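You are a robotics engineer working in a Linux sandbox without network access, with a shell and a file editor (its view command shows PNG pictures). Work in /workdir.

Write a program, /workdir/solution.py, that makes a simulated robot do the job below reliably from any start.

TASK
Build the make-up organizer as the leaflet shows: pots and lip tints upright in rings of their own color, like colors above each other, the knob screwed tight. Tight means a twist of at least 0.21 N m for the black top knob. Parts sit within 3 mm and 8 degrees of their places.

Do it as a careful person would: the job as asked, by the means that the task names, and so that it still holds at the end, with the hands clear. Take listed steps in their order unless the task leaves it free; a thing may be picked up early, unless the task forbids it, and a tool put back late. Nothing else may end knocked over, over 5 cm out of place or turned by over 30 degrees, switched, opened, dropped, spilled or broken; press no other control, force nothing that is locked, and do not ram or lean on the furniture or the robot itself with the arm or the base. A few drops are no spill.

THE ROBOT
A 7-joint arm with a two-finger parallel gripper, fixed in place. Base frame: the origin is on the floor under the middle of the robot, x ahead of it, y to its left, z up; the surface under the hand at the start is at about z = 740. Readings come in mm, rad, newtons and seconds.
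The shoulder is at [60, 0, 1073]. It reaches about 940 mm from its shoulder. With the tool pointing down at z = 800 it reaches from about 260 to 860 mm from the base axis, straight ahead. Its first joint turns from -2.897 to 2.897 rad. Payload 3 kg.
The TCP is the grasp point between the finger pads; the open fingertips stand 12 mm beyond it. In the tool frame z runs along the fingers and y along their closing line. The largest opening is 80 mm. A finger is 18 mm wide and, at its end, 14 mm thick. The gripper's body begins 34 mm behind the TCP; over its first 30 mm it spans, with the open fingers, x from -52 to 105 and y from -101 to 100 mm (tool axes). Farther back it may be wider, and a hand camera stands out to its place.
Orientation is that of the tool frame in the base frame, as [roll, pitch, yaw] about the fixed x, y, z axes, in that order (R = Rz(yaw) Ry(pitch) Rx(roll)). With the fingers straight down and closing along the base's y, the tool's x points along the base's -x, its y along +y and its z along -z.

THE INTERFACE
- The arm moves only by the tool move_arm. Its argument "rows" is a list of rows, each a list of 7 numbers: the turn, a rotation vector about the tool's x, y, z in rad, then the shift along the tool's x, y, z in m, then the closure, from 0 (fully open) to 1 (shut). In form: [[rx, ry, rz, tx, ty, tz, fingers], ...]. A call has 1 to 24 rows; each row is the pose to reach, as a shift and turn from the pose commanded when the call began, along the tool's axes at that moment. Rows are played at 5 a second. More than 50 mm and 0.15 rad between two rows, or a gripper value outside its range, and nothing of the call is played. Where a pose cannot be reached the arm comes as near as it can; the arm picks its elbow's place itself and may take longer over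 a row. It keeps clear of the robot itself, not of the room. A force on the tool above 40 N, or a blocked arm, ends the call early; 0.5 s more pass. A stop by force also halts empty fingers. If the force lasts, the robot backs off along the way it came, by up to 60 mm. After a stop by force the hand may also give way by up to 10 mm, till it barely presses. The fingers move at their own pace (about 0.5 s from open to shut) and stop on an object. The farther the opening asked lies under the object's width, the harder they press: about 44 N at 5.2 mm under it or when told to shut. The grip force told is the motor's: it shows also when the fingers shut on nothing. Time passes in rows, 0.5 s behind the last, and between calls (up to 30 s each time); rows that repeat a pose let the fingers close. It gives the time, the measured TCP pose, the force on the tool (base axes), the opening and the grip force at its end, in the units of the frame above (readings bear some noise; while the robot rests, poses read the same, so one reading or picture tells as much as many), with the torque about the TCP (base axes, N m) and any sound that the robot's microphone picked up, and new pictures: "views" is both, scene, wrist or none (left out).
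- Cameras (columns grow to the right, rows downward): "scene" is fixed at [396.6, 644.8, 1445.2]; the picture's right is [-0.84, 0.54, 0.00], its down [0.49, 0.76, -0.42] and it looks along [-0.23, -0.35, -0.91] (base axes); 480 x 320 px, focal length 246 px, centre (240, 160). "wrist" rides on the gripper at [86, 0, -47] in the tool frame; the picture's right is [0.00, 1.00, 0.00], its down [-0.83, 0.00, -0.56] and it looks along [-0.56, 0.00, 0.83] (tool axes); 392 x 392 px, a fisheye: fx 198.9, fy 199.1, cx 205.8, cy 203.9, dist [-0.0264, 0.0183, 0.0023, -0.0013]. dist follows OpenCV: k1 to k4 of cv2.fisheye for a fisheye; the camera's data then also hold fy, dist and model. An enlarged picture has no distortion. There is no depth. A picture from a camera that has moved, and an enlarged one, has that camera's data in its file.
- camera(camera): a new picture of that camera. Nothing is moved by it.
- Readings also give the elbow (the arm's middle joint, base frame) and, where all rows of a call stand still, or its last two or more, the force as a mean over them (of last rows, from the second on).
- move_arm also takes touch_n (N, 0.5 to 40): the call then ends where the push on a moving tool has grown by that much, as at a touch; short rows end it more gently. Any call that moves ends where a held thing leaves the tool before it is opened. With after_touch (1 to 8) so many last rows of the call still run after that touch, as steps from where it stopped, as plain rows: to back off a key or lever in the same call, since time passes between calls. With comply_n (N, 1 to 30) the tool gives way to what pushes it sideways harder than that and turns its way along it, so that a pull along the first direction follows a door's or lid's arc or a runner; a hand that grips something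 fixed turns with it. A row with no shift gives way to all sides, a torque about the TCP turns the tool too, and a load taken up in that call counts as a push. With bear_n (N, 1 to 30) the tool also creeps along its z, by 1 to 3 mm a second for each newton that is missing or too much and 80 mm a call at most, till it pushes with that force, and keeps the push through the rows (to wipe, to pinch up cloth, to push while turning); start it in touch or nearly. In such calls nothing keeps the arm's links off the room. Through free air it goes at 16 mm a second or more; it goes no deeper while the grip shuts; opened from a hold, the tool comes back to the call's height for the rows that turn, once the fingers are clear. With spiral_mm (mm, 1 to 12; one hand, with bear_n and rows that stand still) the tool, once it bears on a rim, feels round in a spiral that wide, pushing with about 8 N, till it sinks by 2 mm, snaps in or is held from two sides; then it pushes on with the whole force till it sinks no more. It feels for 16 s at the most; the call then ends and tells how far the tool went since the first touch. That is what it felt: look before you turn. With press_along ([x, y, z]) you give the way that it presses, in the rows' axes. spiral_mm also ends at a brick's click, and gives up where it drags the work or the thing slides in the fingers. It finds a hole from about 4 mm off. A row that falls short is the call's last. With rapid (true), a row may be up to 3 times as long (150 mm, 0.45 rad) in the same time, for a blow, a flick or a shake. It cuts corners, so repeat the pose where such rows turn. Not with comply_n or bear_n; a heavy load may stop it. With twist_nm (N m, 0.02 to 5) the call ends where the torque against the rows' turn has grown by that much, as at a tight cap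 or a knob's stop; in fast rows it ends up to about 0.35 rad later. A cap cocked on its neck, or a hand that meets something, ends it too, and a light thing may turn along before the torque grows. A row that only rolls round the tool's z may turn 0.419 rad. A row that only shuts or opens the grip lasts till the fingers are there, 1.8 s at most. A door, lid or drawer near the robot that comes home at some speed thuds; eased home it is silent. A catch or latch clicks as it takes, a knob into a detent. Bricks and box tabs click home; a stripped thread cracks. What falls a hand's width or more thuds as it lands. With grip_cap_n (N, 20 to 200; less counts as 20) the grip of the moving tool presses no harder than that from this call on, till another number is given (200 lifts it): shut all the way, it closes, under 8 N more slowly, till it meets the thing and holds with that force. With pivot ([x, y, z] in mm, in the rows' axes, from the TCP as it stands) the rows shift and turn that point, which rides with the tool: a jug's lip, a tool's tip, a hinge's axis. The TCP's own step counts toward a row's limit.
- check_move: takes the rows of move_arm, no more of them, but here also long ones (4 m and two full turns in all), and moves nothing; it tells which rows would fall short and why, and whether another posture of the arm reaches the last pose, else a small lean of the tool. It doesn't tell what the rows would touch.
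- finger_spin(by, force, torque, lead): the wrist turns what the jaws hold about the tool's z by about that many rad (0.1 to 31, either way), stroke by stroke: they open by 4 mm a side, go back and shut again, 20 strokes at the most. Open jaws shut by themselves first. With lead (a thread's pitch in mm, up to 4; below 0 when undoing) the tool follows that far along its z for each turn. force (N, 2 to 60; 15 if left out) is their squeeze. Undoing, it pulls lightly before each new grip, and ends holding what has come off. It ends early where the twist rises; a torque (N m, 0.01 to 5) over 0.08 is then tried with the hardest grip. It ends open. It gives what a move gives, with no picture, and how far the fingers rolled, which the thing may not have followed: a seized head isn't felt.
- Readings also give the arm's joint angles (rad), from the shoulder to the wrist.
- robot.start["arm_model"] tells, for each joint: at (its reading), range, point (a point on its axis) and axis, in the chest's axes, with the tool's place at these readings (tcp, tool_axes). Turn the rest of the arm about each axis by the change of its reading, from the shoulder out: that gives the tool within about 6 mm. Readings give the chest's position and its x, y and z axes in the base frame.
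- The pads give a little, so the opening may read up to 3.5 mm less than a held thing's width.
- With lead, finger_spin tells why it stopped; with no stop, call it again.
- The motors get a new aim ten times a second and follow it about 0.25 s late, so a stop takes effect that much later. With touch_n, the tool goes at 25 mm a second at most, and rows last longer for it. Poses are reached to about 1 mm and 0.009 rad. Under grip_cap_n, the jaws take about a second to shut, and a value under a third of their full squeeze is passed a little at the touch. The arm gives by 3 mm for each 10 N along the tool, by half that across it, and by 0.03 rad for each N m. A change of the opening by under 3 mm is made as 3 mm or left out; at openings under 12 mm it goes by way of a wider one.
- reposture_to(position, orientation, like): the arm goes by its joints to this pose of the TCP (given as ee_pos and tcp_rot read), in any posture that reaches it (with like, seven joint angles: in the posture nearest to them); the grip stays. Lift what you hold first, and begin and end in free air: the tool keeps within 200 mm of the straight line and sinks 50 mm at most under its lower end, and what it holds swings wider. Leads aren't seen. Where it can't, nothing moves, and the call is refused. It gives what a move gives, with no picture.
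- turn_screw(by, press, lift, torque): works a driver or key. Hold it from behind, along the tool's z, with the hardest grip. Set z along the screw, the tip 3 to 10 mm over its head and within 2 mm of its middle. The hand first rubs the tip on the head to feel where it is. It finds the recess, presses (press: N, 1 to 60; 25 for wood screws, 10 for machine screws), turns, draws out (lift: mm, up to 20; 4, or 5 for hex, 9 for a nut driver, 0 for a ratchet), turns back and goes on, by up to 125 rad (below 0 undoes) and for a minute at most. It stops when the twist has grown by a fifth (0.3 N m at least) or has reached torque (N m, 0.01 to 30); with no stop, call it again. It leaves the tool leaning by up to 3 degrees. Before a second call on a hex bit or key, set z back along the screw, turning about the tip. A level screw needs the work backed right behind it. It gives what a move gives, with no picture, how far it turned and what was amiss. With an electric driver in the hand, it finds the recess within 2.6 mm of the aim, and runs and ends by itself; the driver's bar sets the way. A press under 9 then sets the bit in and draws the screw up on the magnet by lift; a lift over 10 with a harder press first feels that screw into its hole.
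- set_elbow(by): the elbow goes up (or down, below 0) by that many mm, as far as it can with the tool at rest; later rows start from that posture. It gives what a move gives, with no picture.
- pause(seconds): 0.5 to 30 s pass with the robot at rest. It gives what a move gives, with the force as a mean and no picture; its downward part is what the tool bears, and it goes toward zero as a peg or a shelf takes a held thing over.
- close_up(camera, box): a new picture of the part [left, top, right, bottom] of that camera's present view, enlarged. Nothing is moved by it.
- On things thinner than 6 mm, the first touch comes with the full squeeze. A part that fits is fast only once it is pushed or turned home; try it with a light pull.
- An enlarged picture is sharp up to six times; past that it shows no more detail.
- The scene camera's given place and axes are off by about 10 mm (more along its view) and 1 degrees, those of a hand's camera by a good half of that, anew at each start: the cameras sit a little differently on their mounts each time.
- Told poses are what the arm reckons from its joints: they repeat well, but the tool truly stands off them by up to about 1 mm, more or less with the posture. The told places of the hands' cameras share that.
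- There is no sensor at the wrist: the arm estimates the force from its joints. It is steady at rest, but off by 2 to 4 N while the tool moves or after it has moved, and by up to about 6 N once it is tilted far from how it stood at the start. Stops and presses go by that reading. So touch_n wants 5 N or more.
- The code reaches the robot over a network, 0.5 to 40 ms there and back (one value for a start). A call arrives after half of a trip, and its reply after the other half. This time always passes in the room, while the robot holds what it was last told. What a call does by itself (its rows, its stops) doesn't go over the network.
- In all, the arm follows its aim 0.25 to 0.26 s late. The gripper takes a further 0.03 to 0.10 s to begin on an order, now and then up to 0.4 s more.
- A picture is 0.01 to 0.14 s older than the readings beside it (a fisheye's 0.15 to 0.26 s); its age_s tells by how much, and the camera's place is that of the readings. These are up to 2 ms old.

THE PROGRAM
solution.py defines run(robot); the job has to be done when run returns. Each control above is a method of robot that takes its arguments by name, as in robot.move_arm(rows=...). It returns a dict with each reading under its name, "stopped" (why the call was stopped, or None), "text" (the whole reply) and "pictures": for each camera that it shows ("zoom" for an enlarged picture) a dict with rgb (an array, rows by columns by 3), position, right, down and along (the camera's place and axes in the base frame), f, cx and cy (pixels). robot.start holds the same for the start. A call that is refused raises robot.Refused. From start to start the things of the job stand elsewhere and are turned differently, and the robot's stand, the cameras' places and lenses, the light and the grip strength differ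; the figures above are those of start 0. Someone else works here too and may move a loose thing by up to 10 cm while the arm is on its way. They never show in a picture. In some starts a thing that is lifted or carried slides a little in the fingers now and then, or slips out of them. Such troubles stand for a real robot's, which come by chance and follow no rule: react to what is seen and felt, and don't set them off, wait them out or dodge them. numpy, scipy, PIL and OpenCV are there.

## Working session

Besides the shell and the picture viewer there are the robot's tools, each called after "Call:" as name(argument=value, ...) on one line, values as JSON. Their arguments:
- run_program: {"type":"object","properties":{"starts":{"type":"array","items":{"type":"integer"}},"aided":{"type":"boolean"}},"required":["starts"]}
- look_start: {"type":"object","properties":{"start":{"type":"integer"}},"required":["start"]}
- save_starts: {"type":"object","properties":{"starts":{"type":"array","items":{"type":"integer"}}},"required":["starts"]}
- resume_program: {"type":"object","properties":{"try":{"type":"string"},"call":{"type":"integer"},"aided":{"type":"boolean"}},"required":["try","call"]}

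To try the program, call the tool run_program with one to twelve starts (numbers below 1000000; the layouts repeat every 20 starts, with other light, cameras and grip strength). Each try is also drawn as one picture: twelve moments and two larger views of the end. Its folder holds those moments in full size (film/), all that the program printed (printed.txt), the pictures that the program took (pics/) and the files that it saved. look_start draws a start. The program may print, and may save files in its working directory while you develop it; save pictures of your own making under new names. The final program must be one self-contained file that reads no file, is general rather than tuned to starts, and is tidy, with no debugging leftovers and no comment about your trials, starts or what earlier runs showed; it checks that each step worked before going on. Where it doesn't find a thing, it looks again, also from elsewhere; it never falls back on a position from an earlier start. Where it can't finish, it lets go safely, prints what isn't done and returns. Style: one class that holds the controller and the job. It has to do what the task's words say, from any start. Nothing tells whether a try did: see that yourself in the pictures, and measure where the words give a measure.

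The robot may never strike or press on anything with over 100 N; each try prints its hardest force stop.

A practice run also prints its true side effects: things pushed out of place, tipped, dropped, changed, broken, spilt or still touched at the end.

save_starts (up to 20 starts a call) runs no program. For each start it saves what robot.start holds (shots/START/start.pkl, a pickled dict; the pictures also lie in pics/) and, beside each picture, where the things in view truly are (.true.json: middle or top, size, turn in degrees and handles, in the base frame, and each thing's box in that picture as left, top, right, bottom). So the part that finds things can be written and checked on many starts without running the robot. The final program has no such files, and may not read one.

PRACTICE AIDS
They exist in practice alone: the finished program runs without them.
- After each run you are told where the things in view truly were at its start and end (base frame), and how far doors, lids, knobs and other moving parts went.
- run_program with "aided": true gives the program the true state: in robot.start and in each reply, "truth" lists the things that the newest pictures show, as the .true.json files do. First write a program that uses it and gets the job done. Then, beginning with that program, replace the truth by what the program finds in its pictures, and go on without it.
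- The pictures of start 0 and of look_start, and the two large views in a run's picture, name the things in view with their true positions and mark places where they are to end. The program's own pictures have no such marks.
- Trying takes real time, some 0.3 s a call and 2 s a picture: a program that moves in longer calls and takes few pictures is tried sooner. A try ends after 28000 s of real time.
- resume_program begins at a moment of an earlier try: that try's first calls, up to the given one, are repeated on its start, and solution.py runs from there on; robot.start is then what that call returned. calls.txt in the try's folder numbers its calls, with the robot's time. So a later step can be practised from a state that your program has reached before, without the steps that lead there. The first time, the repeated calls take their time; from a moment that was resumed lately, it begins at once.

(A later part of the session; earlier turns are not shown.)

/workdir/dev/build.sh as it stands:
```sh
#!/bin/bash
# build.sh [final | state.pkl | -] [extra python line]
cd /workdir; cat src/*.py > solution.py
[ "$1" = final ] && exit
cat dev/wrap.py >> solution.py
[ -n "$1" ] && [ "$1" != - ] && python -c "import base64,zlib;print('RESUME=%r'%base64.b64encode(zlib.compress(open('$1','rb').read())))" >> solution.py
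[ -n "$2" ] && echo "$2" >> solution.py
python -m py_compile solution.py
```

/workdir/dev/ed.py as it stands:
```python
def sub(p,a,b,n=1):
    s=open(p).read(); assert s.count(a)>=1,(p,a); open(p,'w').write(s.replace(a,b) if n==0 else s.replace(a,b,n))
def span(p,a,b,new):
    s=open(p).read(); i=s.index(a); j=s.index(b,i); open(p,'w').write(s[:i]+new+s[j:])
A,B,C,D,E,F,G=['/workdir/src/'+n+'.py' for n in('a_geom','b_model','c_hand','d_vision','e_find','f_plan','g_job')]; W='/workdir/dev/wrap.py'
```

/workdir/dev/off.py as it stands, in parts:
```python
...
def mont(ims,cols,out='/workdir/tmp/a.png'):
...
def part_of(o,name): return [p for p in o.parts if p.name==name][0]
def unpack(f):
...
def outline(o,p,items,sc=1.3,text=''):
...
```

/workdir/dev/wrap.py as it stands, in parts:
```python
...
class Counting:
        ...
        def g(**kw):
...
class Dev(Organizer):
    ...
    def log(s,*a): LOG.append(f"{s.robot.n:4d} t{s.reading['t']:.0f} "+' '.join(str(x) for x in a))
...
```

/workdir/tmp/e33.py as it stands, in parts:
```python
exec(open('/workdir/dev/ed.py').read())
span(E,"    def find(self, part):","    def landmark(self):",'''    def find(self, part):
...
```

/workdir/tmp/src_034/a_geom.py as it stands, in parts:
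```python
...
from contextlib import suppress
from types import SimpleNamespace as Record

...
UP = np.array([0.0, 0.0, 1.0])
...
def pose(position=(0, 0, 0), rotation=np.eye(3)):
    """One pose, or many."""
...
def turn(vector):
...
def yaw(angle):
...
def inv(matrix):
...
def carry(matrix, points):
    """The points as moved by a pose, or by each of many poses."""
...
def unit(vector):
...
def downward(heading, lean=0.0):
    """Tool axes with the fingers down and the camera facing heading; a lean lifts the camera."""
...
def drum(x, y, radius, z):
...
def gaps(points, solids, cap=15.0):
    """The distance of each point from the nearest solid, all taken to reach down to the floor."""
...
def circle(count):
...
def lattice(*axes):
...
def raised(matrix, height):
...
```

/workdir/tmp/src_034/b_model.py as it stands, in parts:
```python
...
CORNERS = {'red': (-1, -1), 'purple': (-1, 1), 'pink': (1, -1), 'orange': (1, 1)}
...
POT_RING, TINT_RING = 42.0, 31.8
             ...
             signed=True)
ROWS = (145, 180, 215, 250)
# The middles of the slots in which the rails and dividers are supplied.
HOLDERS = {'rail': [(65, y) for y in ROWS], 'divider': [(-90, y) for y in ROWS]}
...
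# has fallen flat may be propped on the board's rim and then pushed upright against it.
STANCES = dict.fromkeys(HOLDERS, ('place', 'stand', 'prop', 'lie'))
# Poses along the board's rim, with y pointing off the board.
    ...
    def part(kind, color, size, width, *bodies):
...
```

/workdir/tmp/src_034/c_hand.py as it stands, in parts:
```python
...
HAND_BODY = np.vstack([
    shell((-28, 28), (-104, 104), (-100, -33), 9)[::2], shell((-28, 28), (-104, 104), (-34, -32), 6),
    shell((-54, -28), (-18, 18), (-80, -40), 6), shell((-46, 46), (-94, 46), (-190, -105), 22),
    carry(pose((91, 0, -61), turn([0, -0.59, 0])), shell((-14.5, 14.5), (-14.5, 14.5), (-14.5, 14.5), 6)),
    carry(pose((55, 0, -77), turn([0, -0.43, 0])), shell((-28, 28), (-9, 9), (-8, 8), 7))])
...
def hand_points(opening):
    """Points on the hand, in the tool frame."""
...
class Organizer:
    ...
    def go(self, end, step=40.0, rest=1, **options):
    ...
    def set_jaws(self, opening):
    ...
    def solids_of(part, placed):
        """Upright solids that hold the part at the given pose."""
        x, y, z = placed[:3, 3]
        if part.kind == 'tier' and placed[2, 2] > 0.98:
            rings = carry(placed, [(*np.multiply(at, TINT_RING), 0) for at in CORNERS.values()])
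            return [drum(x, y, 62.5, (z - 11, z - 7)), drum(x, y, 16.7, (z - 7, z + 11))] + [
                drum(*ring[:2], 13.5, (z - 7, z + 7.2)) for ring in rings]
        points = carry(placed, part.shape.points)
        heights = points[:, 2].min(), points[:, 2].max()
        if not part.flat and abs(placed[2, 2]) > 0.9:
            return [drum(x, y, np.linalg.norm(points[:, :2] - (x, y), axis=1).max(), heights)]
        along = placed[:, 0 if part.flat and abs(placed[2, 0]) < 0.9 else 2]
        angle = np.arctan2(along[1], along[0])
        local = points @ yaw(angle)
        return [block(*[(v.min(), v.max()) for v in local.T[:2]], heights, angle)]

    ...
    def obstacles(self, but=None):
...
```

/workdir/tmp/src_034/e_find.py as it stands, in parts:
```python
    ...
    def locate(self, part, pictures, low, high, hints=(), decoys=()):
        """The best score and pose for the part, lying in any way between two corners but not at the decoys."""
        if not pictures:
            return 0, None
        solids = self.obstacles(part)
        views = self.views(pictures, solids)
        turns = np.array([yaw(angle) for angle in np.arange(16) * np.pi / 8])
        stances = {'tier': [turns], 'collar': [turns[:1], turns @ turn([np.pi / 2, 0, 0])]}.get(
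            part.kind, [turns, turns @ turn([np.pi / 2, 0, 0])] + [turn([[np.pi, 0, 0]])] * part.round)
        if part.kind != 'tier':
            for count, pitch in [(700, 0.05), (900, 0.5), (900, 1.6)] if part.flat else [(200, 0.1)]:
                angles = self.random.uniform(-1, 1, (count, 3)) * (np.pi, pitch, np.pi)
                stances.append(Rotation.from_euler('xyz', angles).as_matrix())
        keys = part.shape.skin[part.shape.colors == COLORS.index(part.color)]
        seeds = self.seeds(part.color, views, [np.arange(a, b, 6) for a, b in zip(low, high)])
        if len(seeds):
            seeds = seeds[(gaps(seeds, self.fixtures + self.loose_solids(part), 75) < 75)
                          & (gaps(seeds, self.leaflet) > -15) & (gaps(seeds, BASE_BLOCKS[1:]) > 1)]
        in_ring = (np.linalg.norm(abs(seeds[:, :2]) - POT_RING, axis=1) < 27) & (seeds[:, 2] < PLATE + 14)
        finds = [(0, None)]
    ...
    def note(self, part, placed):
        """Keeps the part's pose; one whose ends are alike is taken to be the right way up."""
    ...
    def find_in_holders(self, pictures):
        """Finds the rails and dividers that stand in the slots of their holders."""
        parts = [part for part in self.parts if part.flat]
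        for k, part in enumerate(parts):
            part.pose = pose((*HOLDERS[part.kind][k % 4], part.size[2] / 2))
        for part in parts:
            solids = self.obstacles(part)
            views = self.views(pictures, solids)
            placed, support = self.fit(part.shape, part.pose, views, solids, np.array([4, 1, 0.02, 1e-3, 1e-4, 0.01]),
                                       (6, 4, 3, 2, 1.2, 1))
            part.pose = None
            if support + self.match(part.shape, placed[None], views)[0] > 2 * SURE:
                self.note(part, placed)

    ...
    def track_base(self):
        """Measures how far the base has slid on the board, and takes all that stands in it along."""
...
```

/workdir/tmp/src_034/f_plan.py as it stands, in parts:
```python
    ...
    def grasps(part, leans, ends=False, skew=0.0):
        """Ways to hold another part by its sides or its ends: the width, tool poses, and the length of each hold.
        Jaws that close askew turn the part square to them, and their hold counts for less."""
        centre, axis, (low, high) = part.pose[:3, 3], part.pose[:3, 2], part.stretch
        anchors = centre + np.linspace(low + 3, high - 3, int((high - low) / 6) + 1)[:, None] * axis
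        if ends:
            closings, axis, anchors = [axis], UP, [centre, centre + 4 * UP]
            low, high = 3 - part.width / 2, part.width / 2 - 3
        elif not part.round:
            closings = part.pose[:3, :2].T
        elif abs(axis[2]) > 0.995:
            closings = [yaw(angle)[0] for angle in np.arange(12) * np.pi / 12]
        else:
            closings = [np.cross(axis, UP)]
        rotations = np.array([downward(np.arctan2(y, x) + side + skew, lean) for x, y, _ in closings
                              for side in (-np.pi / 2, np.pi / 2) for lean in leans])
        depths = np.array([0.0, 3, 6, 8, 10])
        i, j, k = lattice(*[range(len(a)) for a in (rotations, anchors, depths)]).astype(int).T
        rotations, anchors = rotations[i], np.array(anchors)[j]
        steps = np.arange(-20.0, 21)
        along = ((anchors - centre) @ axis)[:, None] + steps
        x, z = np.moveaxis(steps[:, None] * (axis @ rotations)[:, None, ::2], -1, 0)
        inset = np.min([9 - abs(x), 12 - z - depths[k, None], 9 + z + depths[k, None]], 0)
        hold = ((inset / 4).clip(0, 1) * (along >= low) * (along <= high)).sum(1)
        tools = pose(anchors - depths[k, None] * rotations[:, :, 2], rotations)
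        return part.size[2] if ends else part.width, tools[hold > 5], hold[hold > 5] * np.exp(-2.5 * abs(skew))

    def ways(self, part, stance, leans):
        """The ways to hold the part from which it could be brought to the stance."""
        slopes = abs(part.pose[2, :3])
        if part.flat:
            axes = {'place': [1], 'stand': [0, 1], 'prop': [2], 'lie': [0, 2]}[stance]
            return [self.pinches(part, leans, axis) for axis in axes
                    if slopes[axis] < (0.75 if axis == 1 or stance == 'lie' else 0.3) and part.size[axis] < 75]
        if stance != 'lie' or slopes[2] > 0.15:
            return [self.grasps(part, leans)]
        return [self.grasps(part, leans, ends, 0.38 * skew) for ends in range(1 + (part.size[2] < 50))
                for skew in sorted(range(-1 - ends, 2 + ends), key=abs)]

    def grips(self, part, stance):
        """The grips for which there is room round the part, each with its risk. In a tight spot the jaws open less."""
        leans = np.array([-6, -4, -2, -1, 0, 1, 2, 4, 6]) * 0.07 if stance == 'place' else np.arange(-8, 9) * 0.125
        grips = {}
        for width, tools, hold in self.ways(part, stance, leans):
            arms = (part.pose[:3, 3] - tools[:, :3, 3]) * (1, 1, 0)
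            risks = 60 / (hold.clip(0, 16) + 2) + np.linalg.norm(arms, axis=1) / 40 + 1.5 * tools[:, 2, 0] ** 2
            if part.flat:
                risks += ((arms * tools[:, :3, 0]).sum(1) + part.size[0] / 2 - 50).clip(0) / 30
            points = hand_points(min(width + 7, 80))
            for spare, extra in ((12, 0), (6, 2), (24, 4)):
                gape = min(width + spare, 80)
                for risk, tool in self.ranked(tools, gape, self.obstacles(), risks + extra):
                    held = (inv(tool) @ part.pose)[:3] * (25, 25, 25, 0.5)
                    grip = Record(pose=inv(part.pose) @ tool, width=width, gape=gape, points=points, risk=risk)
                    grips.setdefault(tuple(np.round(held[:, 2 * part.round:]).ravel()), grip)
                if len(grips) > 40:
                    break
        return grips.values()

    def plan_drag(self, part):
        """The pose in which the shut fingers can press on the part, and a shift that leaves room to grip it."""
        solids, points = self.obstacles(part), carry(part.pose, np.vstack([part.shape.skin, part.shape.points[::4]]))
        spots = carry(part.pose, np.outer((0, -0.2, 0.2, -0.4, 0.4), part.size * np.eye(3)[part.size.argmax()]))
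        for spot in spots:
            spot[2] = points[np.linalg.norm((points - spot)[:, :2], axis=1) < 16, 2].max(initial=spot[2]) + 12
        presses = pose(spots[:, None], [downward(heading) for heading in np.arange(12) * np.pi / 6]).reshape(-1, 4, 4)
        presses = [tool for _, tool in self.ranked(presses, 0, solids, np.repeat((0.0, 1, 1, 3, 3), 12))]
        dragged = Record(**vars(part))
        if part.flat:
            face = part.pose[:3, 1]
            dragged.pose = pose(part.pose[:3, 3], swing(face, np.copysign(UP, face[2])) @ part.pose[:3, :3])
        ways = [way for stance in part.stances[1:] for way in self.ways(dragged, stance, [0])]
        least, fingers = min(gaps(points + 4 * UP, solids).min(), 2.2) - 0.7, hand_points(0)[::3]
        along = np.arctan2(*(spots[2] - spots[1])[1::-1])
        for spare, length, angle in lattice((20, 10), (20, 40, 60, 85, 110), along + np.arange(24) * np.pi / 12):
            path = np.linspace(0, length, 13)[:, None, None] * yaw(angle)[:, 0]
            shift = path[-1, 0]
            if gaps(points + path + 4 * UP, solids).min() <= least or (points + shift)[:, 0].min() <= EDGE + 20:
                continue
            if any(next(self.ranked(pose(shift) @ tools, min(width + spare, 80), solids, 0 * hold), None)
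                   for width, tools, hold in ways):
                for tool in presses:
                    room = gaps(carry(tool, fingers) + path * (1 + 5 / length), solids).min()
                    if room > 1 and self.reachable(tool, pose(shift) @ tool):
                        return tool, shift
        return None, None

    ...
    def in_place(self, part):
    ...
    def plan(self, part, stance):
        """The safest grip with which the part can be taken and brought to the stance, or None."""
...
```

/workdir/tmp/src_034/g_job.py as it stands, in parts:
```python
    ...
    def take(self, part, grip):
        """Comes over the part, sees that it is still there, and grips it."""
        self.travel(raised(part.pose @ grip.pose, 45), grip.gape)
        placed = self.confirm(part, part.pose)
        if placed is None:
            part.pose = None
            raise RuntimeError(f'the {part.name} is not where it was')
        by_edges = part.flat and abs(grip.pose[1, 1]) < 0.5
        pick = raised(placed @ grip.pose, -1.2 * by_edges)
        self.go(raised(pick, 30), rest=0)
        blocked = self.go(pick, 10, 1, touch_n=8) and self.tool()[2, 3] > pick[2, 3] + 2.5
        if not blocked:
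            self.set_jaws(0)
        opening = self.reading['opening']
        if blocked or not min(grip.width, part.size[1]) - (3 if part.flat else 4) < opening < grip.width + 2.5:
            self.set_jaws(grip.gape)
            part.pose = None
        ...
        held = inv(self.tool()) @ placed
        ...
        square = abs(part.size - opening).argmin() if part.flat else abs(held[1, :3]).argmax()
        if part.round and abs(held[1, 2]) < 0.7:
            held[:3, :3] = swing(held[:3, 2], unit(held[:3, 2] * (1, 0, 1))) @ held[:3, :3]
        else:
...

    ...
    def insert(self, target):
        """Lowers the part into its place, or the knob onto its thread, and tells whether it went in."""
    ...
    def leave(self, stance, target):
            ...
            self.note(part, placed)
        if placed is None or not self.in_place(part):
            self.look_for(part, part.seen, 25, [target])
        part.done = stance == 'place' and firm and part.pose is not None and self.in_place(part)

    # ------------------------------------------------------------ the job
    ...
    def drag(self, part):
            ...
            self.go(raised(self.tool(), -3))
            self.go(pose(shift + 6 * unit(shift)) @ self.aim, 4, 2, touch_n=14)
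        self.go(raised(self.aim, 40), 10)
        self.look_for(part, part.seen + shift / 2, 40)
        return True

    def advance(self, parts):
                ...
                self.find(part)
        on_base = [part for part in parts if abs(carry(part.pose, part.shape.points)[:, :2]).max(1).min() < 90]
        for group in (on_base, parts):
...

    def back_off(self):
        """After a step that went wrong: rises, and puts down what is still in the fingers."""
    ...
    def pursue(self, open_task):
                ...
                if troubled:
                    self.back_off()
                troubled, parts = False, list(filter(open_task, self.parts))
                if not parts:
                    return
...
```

View /workdir/tmp/a.png

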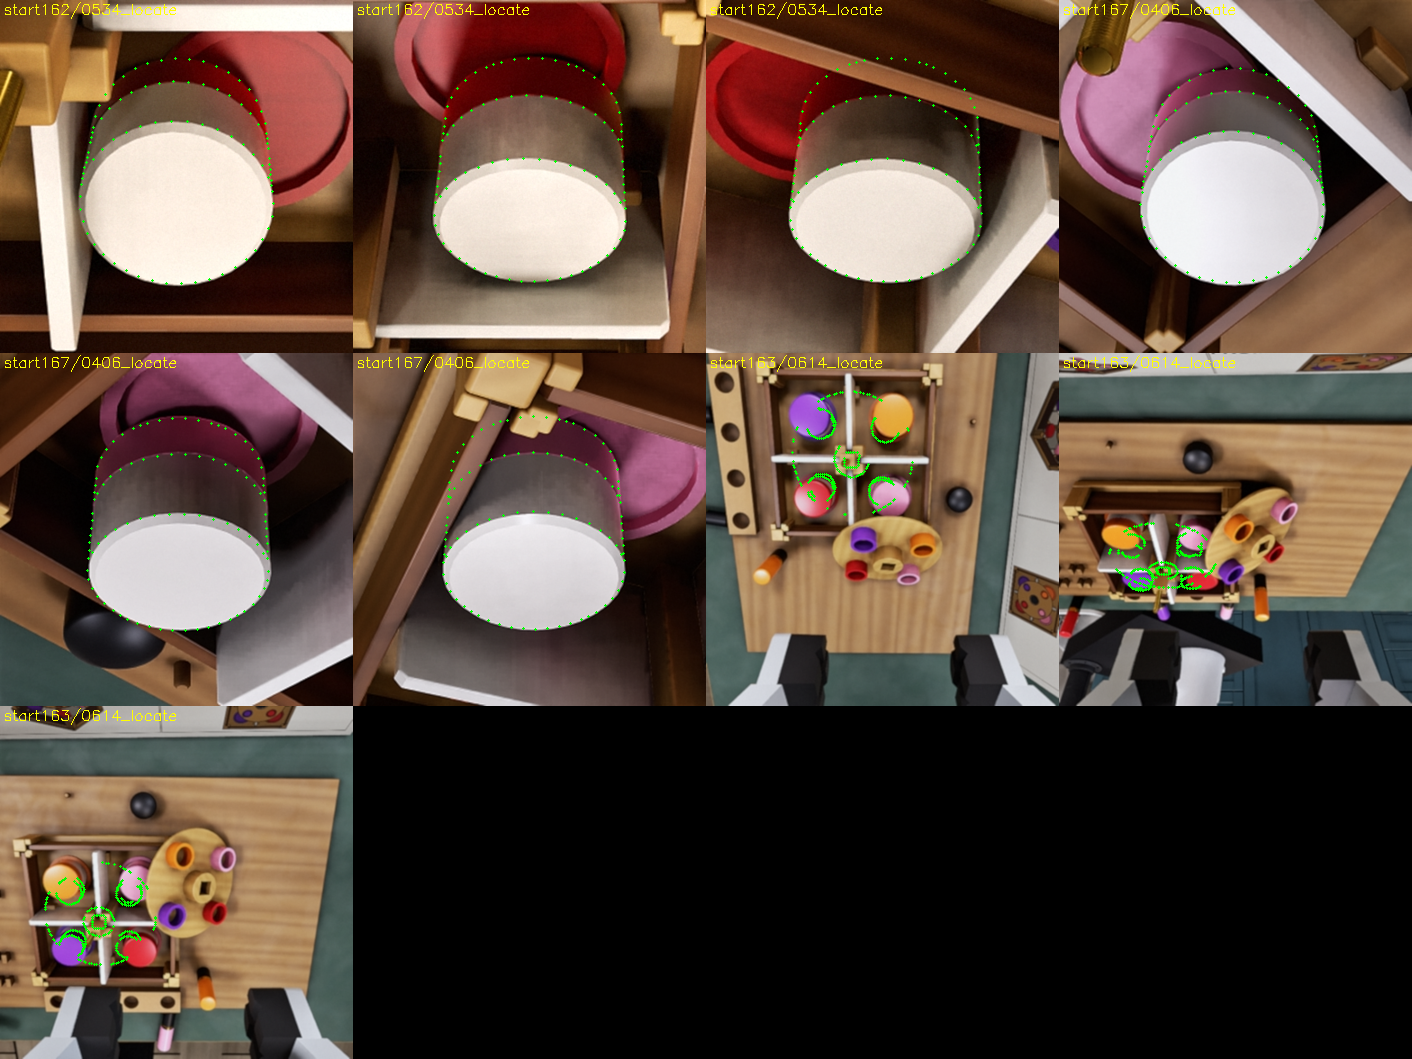

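```bash
cd /workdir
python - <<'E'
exec(open('/workdir/dev/ed.py').read())
# closing sweep
sub(F,"""            points = hand_points(min(width + 7, 80))
            for spare""","""            points, fingers = hand_points(min(width + 7, 80)), hand_points(width + 4)[:-len(HAND_BODY):3]
            if len(tools):
                risks[gaps(carry(tools, fingers), self.obstacles(part), 2).min(1) < 0] = np.inf
            for spare""")
# base tracking
sub(G,"""        if placed is None or not self.in_place(part):
            self.look_for""","""        if placed is None or not self.in_place(part):
            if stance == 'place':
                self.track_base()
            self.look_for""")
sub(G,"""        self.go(raised(self.aim, 40), 10)
        self.look_for""","""        self.go(raised(self.aim, 40), 10)
        self.set_jaws(80)
        self.track_base()
        self.look_for""")
sub(G,"""                    self.back_off()
                troubled""","""                    self.back_off()
                    self.track_base()
                troubled""")
sub(G,"""        on_base = [""","""        for part in parts:
            if part.kind != 'knob' and part.pose[2, 2] > 0.8 and self.in_place(part):
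                part.done = True
                return
        on_base = [""")
# a tilted tier
sub(B,"STANCES = dict.fromkeys(HOLDERS, ('place', 'stand', 'prop', 'lie'))","STANCES = {**dict.fromkeys(HOLDERS, ('place', 'stand', 'prop', 'lie')), 'tier': ('place', 'stand')}")
sub(C,"""        if part.kind == 'tier' and placed[2, 2] > 0.98:
            rings = carry(placed, [(*np.multiply(at, TINT_RING), 0) for at in CORNERS.values()])
            return [drum(x, y, 62.5, (z - 11, z - 7)), drum(x, y, 16.7, (z - 7, z + 11))] + [
                drum(*ring[:2], 13.5, (z - 7, z + 7.2)) for ring in rings]
""","""        if part.kind == 'tier' and placed[2, 2] > 0.998:
            return [drum(*carry(placed, (*solid[:2], 0))[:2], solid[3], z + np.array(solid[6:])) for solid in TIER_SOLIDS]
        if part.kind == 'tier':
            return [drum(*point[:2], 4, (point[2] - 8, point[2] + 1)) for point in carry(placed, TIER_TOP)]
""")
sub(B,"""ROWS = (145""","""TIER_SOLIDS = np.array([drum(0, 0, 62.5, (-11, -7)), drum(0, 0, 16.7, (-7, 11))] + [
    drum(*np.multiply(at, TINT_RING), 13.5, (-7, 7.2)) for at in CORNERS.values()])
# Points that cover the tier's upper side, for when it lies aslant.
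TIER_TOP = np.array([(*at, z) for x, y, _, outer, _, _, low, high in TIER_SOLIDS
                     for radius, z in [(r, high) for r in np.arange(outer - 4, 0, -9)] + [(outer - 4, low + 5)]
                     for at in (x, y) + radius * circle(int(radius * 0.7) + 3)])
ROWS = (145""")
sub(E,"""        if part.kind != 'tier':
            for count, pitch in [(700, 0.05), (900, 0.5), (900, 1.6)] if part.flat else [(200, 0.1)]:
""","""        if part.kind == 'tier':
            stances.append(turn(self.random.uniform(-0.9, 0.9, (900, 3)) * (1, 1, 0)) @ turns[np.arange(900) % 16])
        else:
            for count, pitch in [(700, 0.05), (900, 0.5), (900, 1.6)] if part.flat else [(200, 0.1)]:
""")
sub(F,"""        elif not part.round:
            closings = part.pose[:3, :2].T
        elif abs(axis[2]) > 0.995:
            closings = [yaw(angle)[0] for angle in np.arange(12) * np.pi / 12]
        else:
            closings = [np.cross(axis, UP)]
""","""        elif abs(axis[2]) < 0.995:
            closings = [np.cross(axis, UP)]
        else:
            closings = [yaw(angle)[0] for angle in np.arange(12) * np.pi / 12] if part.round else part.pose[:3, :2].T
""")
sub(F,"""        if stance != 'lie' or slopes[2] > 0.15:
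""","""        if part is self.tier and stance == 'stand':
            return [self.grasps(part, leans, skew=skew) for skew in (0, -0.3, 0.3, -0.6, 0.6)]
        if stance != 'lie' or slopes[2] > 0.15:
""")
sub(G,"if part.round and abs(held[1, 2]) < 0.7:","if not part.flat and abs(held[1, 2]) < 0.7:")
E
cat > tmp/v5.py <<'E'
exec(open('/workdir/dev/off.py').read())
print(len(TIER_TOP))
o,P,d=unpack('runs/035_start163/0614_locate.pkl'); part=o.tier; t=time.time()
sc,T=o.locate(part,P,*d['box']); print(round(sc,2),T[:3,3],T[:3,2],round(time.time()-t),'true',carry(inv(o.site),[498,273,798]))
mont([outline(o,p,[(part.shape,T,(0,255,0),[])],sc=.9) for p in P],3)
o.note(part,T); o.reachable=lambda *a:True
for st in part.stances:
    t=time.time(); g=o.plan(part,st); print(st,g and (round(g.risk,1),g.gape,inv(g.pose)[:3,3],inv(g.pose)[:3,2],(T@g.pose)[:3,2]),round(time.time()-t))
for f,n in(('035_start162/0534_locate','red pot'),('035_start167/0406_locate','pink pot')):
    o,P,d=unpack(f'runs/{f}.pkl'); part=part_of(o,n); o.note(part,d['result'][1]); o.reachable=lambda *a:True
    for st in part.stances[1:]:
        t=time.time(); g=o.plan(part,st); print(n,st,g and (round(g.risk,1),g.gape,(part.pose@g.pose)[:3,3],(part.pose@g.pose)[:3,1]),round(time.time()-t))
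    print(o.plan_drag(part))
E
python tmp/v5.py
```

```text
326
0.62 [  39.68 -109.05   47.43] [ 0.03 -0.6   0.8 ] 5 true [  40.34 -108.59   45.81]
place None 0
stand None 2
red pot stand None 0
red pot lie None 0
red pot upend None 0
(None, None)
pink pot stand None 0
pink pot lie None 0
pink pot upend None 0
(array([[ -1.  ,   0.  ,   0.  ,  58.5 ],
       [  0.  ,   1.  ,   0.  , -35.14],
       [  0.  ,   0.  ,  -1.  ,  62.06],
       [  0.  ,   0.  ,   0.  ,   1.  ]]), array([-15.64,  12.46,   0.  ]))
```

```bash
cd /workdir && cat > tmp/v6.py <<'E'
exec(open('/workdir/dev/off.py').read())
o,P,d=unpack('runs/035_start163/0614_locate.pkl'); part=o.tier
sc,T=o.locate(part,P,*d['box']); o.note(part,T); print(T.round(2))
for w,tools,hold in o.ways(part,'stand',np.arange(-8,9)*.125):
    pts=hand_points(w+6); nb=len(HAND_BODY)
    own=gaps(carry(tools,pts[:-nb]),o.solids_of(part,T)).min(1); ownb=gaps(carry(tools,pts[-nb::3]),o.solids_of(part,T)).min(1); oth=gaps(carry(tools,pts[::2]),o.obstacles(part)).min(1)
    k=np.argmax(np.minimum(np.minimum(own,ownb),oth)); print(len(tools),own[k].round(1),ownb[k].round(1),oth[k].round(1),hold[k].round(1),(inv(T)@tools[k])[:3,3],(inv(T)@tools[k])[:3,2],own.max().round(1))
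o,P,d=unpack('runs/035_start162/0534_locate.pkl'); part=part_of(o,'red pot'); o.note(part,d['result'][1]); solids=o.obstacles(part)
pr=pose((*part.pose[:2,3],62.3),[downward(h) for h in np.arange(12)*np.pi/6]); print(gaps(carry(pr,hand_points(0)),solids).min(1).round(1))
pr=pose((-42,-43,62.3),[downward(h) for h in np.arange(12)*np.pi/6]); print(gaps(carry(pr,hand_points(0)),solids).min(1).round(1))
part.pose[:2,3]=-42,-43
for leans in([0],[-.25,0,.25]):
  for w,tools,hold in o.ways(part,'stand',leans): print(leans,[gaps(carry(tools,hand_points(w+s)),solids).min(1).max().round(1) for s in(6,10,20)])
E
python tmp/v6.py
```

```text
[[   0.99    0.17    0.03   39.68]
 [  -0.12    0.79   -0.6  -109.05]
 [  -0.12    0.59    0.8    47.43]
 [   0.      0.      0.      1.  ]]
650 0.9 15.0 15.0 5.7 [ 0.56 -2.69 15.51] [-0.07  0.34 -0.94] 0.9
650 1.0 15.0 12.2 2.7 [-1.46 -1.91 15.63] [ 0.18  0.24 -0.95] 1.0
650 -2.1 15.0 9.6 2.8 [-0.98  4.74 14.37] [ 0.12 -0.59 -0.8 ] -2.1
650 -2.2 15.0 11.6 1.3 [-3.2  -1.62 15.15] [ 0.4   0.2  -0.89] -2.2
650 -2.8 8.9 3.6 3.6 [0. 0. 8.] [ 0.12 -0.59 -0.8 ] -2.8
[ 3.5 -0.2  6.  -0.1  0.3 -2.5  7.2  4.3  6.  -0.1  0.3 -2.5]
[10.4  1.3  2.1 11.1 -1.5 -0.4 10.4 11.9 11.5 11.1 -1.5 -0.4]
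[0] [np.float64(2.4), np.float64(1.0), np.float64(-1.1)]
[-0.25, 0, 0.25] [np.float64(2.8), np.float64(1.5), np.float64(-1.1)]
```

```bash
cd /workdir && python - <<'E'
exec(open('/workdir/dev/ed.py').read())
sub(C,"drum(*point[:2], 4, (point[2] - 8, point[2] + 1))","drum(*point[:2], 2, (point[2] - 8, point[2]))")
sub(C,"""            return [drum(*carry(placed, (*solid[:2], 0))[:2], solid[3], z + np.array(solid[6:])) for solid in TIER_SOLIDS]
""","""            return [drum(*carry(placed, (*solid[:2], 0))[:2], solid[3], z + solid[6:]) for solid in TIER_SOLIDS]
""")
span(F,"        for spare, length, angle in lattice((20, 10)","            if gaps(points + path","""        shifts = [length * yaw(along + angle)[:, 0]
                  for length, angle in lattice((20, 40, 60, 85, 110), np.arange(24) * np.pi / 12)]
        inside = carry(inv(self.base), part.pose[:3, 3])
        if abs(inside[:2]).max() < 78:
            shifts.insert(0, carry(self.base, (*np.sign(inside[:2]) * POT_RING, inside[2])) - part.pose[:3, 3])
        for spare, shift in product((20, 10, 6), shifts):
            path = np.linspace(0, 1, 13)[:, None, None] * shift
""")
sub(F,"carry(tool, fingers) + path * (1 + 5 / length), solids)","carry(tool, fingers) + path + 5 * unit(path), solids)")
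sub(A,"from types import","from itertools import product\nfrom types import")
sub(G,"@ self.aim, 4, 2, touch_n=14)","@ self.aim, 2, 2, touch_n=12)")
E
python tmp/v5.py 2>&1 | cut -c1-170
```

```text
326
0.62 [  39.68 -109.05   47.43] [ 0.03 -0.6   0.8 ] 4 true [  40.34 -108.59   45.81]
place (np.float64(10.2), 45.4, array([-4.84,  0.  , 12.37]), array([ 0.6, -0. , -0.8]), array([ 0.,  0., -1.])) 1
stand (np.float64(10.2), 45.4, array([-4.84,  0.  , 12.37]), array([ 0.6, -0. , -0.8]), array([ 0.,  0., -1.])) 2
red pot stand None 0
red pot lie None 0
red pot upend None 0
(array([[  1.  ,  -0.  ,   0.  , -46.85],
       [ -0.  ,  -1.  ,   0.  , -24.18],
       [  0.  ,   0.  ,  -1.  ,  62.31],
       [  0.  ,   0.  ,   0.  ,   1.  ]]), array([  4.85, -17.82,   0.  ]))
pink pot stand None 0
pink pot lie None 0
pink pot upend None 0
(array([[ -1.  ,   0.  ,   0.  ,  58.5 ],
       [  0.  ,   1.  ,   0.  , -35.14],
       [  0.  ,   0.  ,  -1.  ,  62.06],
       [  0.  ,   0.  ,   0.  ,   1.  ]]), array([-15.64,  12.46,   0.  ]))
```

```bash
cd /workdir && ls runs/035_start167/038*state* runs/035_start163/0602_state.pkl; dev/build.sh runs/035_start163/0602_state.pkl "TROUBLES=6; WALL=16000; LIMIT=90"
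```

```text
runs/035_start163/0602_state.pkl
runs/035_start167/0384_state.pkl
```

Call:
resume_program(try="035_start163", call=602, aided=true)

```text
start 163: the program ran to its end; ended at 1373 s after 91 calls; force stops 0; side effects: none; picture: runs/036_start163/film.png
truly, at the start (base frame, mm): long side rail middle [262.0, 545.0, 767.0], turned 45.0 degrees; white divider middle [152.0, 435.0, 775.0], turned 45.0 degrees; long side rail middle [286.0, 520.0, 767.0], turned 45.0 degrees; white divider middle [177.0, 410.0, 775.0], turned 45.0 degrees; long side rail middle [311.0, 495.0, 767.0], turned 45.0 degrees; white divider middle [201.0, 385.0, 775.0], turned 45.0 degrees; long side rail middle [336.0, 470.0, 767.0], turned 45.0 degrees; white divider middle [226.0, 361.0, 775.0], turned 45.0 degrees; red blush pot middle [434.0, 1.0, 760.0], turned -37.0 degrees; pink blush pot middle [448.0, 126.0, 768.0], turned -62.0 degrees; orange blush pot middle [594.0, 67.0, 756.0], turned -155.0 degrees; purple blush pot middle [467.0, 191.0, 768.0], turned -45.0 degrees; round upper tier middle [608.0, 231.0, 763.0], turned -59.0 degrees; brass collar middle [509.0, 451.0, 750.0], turned -47.0 degrees; red lip tint middle [134.0, 325.0, 775.0], turned -18.0 degrees; pink lip tint middle [310.0, 135.0, 749.0], turned -53.0 degrees
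truly, at the end (base frame, mm): long side rail middle [335.0, 264.0, 781.0], turned 135.0 degrees; white divider middle [362.0, 291.0, 789.0], turned -135.0 degrees; long side rail middle [450.0, 265.0, 781.0], turned 45.0 degrees; white divider middle [362.0, 352.0, 789.0], turned 135.0 degrees; long side rail middle [450.0, 378.0, 781.0], turned 135.0 degrees; white divider middle [424.0, 353.0, 789.0], turned 45.0 degrees; long side rail middle [336.0, 379.0, 781.0], turned 45.0 degrees; white divider middle [422.0, 293.0, 789.0], turned -44.0 degrees; red blush pot middle [393.0, 262.0, 782.0], turned -113.0 degrees; pink blush pot middle [452.0, 322.0, 782.0], turned -47.0 degrees; orange blush pot middle [393.0, 382.0, 782.0], turned 150.0 degrees; purple blush pot middle [334.0, 322.0, 782.0], turned 150.0 degrees; round upper tier middle [498.0, 273.0, 798.0], turned -57.0 degrees; red lip tint middle [134.0, 325.0, 775.0], turned -18.0 degrees; pink lip tint middle [310.0, 135.0, 749.0], turned -53.0 degrees; orange lip tint middle [412.0, 167.0, 787.0], turned -147.0 degrees
ABORTED
calls 693 sim 1373s wall 148s in calls 134s; missed 0 slid 0 fail 0
```

```bash
cd /workdir && dev/lg.sh 036 | head -30 | cut -c1-130; dev/build.sh runs/035_start162/0513_state.pkl "TROUBLES=6; WALL=16000; LIMIT=220"
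```

```text
== 036_start163
```

Call:
resume_program(try="035_start162", call=513, aided=true)

```text
start 162: the program ran to its end; ended at 1332 s after 221 calls; force stops 0; side effects: none; picture: runs/037_start162/film.png
truly, at the start (base frame, mm): long side rail middle [262.0, 686.0, 767.0], turned 45.0 degrees; white divider middle [152.0, 576.0, 775.0], turned 45.0 degrees; long side rail middle [286.0, 661.0, 767.0], turned 45.0 degrees; white divider middle [177.0, 552.0, 775.0], turned 45.0 degrees; long side rail middle [311.0, 636.0, 767.0], turned 45.0 degrees; white divider middle [202.0, 527.0, 775.0], turned 45.0 degrees; long side rail middle [336.0, 612.0, 767.0], turned 45.0 degrees; white divider middle [226.0, 502.0, 775.0], turned 45.0 degrees; red blush pot middle [523.0, 276.0, 768.0], turned -45.0 degrees; pink blush pot middle [338.0, 259.0, 756.0], turned -29.0 degrees; orange blush pot middle [471.0, 170.0, 768.0], turned -133.0 degrees; purple blush pot middle [479.0, 320.0, 768.0], turned 161.0 degrees; round upper tier middle [600.0, 397.0, 763.0], turned 28.0 degrees; brass collar middle [424.0, 609.0, 759.0], turned -119.0 degrees; red lip tint middle [237.0, 370.0, 775.0], turned -28.0 degrees; pink lip tint middle [384.0, 220.0, 775.0], turned 43.0 degrees
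truly, at the end (base frame, mm): long side rail middle [449.0, 405.0, 781.0], turned -135.0 degrees; white divider middle [423.0, 432.0, 789.0], turned 135.0 degrees; long side rail middle [335.0, 405.0, 781.0], turned -45.0 degrees; white divider middle [363.0, 493.0, 789.0], turned -45.0 degrees; long side rail middle [450.0, 520.0, 781.0], turned -45.0 degrees; white divider middle [423.0, 494.0, 789.0], turned 45.0 degrees; long side rail middle [335.0, 520.0, 781.0], turned 45.0 degrees; white divider middle [363.0, 433.0, 789.0], turned 45.0 degrees; red blush pot middle [641.0, 211.0, 756.0], turned -120.0 degrees; pink blush pot middle [452.0, 463.0, 782.0], turned 136.0 degrees; orange blush pot middle [392.0, 524.0, 782.0], turned -93.0 degrees; purple blush pot middle [333.0, 463.0, 782.0], turned 176.0 degrees; round upper tier middle [600.0, 397.0, 763.0], turned 28.0 degrees; brass collar middle [424.0, 609.0, 759.0], turned -119.0 degrees; red lip tint middle [237.0, 370.0, 775.0], turned -28.0 degrees; pink lip tint middle [384.0, 220.0, 775.0], turned 43.0 degrees
Trying again: the red pot slipped out of the fingers.
ABORTED
calls 734 sim 1332s wall 449s in calls 409s; missed 0 slid 0 fail 0
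```

```bash
cd /workdir && dev/lg.sh 037 | head -40 | cut -c1-130
```

```text
== 037_start162
602 plan_drag [-47. -24.2 63.] ax[0. 0. -1.] yaw-0.0 [5.03 -17.8 0.]
624 track_base [(0.57), (0.56)] [-0.3 -0.1 -0.1] ax[0. 0 1.] yaw-0.1 -> [0. 0. 0.] ax[0. 0. 1.] yaw0.0
634 PLAN red pot upend risk 12.3 w40 at [2.7 0. 13.7] lean -0.25 head 45
642 !! TROUBLE RuntimeError('the red pot slipped out of the fingers')
653 track_base [(0.55), (0.08)] [8.9 1.1 0.] ax[0. 0 1.] yaw8.9 -> [0. 0. 0.] ax[0. 0. 1.] yaw0.0
728 PLAN red pot lie risk 6.0 w40 at [-0.2 0 7.6] lean -0.50 head 135
```

```bash
cd /workdir && cat dev/build.sh && wc -l src/*.py && ls runs | tail -12
```

```text
#!/bin/bash
# build.sh [final | state.pkl | -] [extra python line]
cd /workdir; cat src/*.py > solution.py
[ "$1" = final ] && exit
cat dev/wrap.py >> solution.py
[ -n "$1" ] && [ "$1" != - ] && python -c "import base64,zlib;print('RESUME=%r'%base64.b64encode(zlib.compress(open('$1','rb').read())))" >> solution.py
[ -n "$2" ] && echo "$2" >> solution.py
python -m py_compile solution.py
  175 src/a_geom.py
  215 src/b_model.py
  243 src/c_hand.py
  205 src/d_vision.py
  315 src/e_find.py
  234 src/f_plan.py
  306 src/g_job.py
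 1693 total
034_start148
034_start149
034_start151
034_start157
035_start161
035_start162
035_start163
035_start165
035_start166
035_start167
036_start163
037_start162
```

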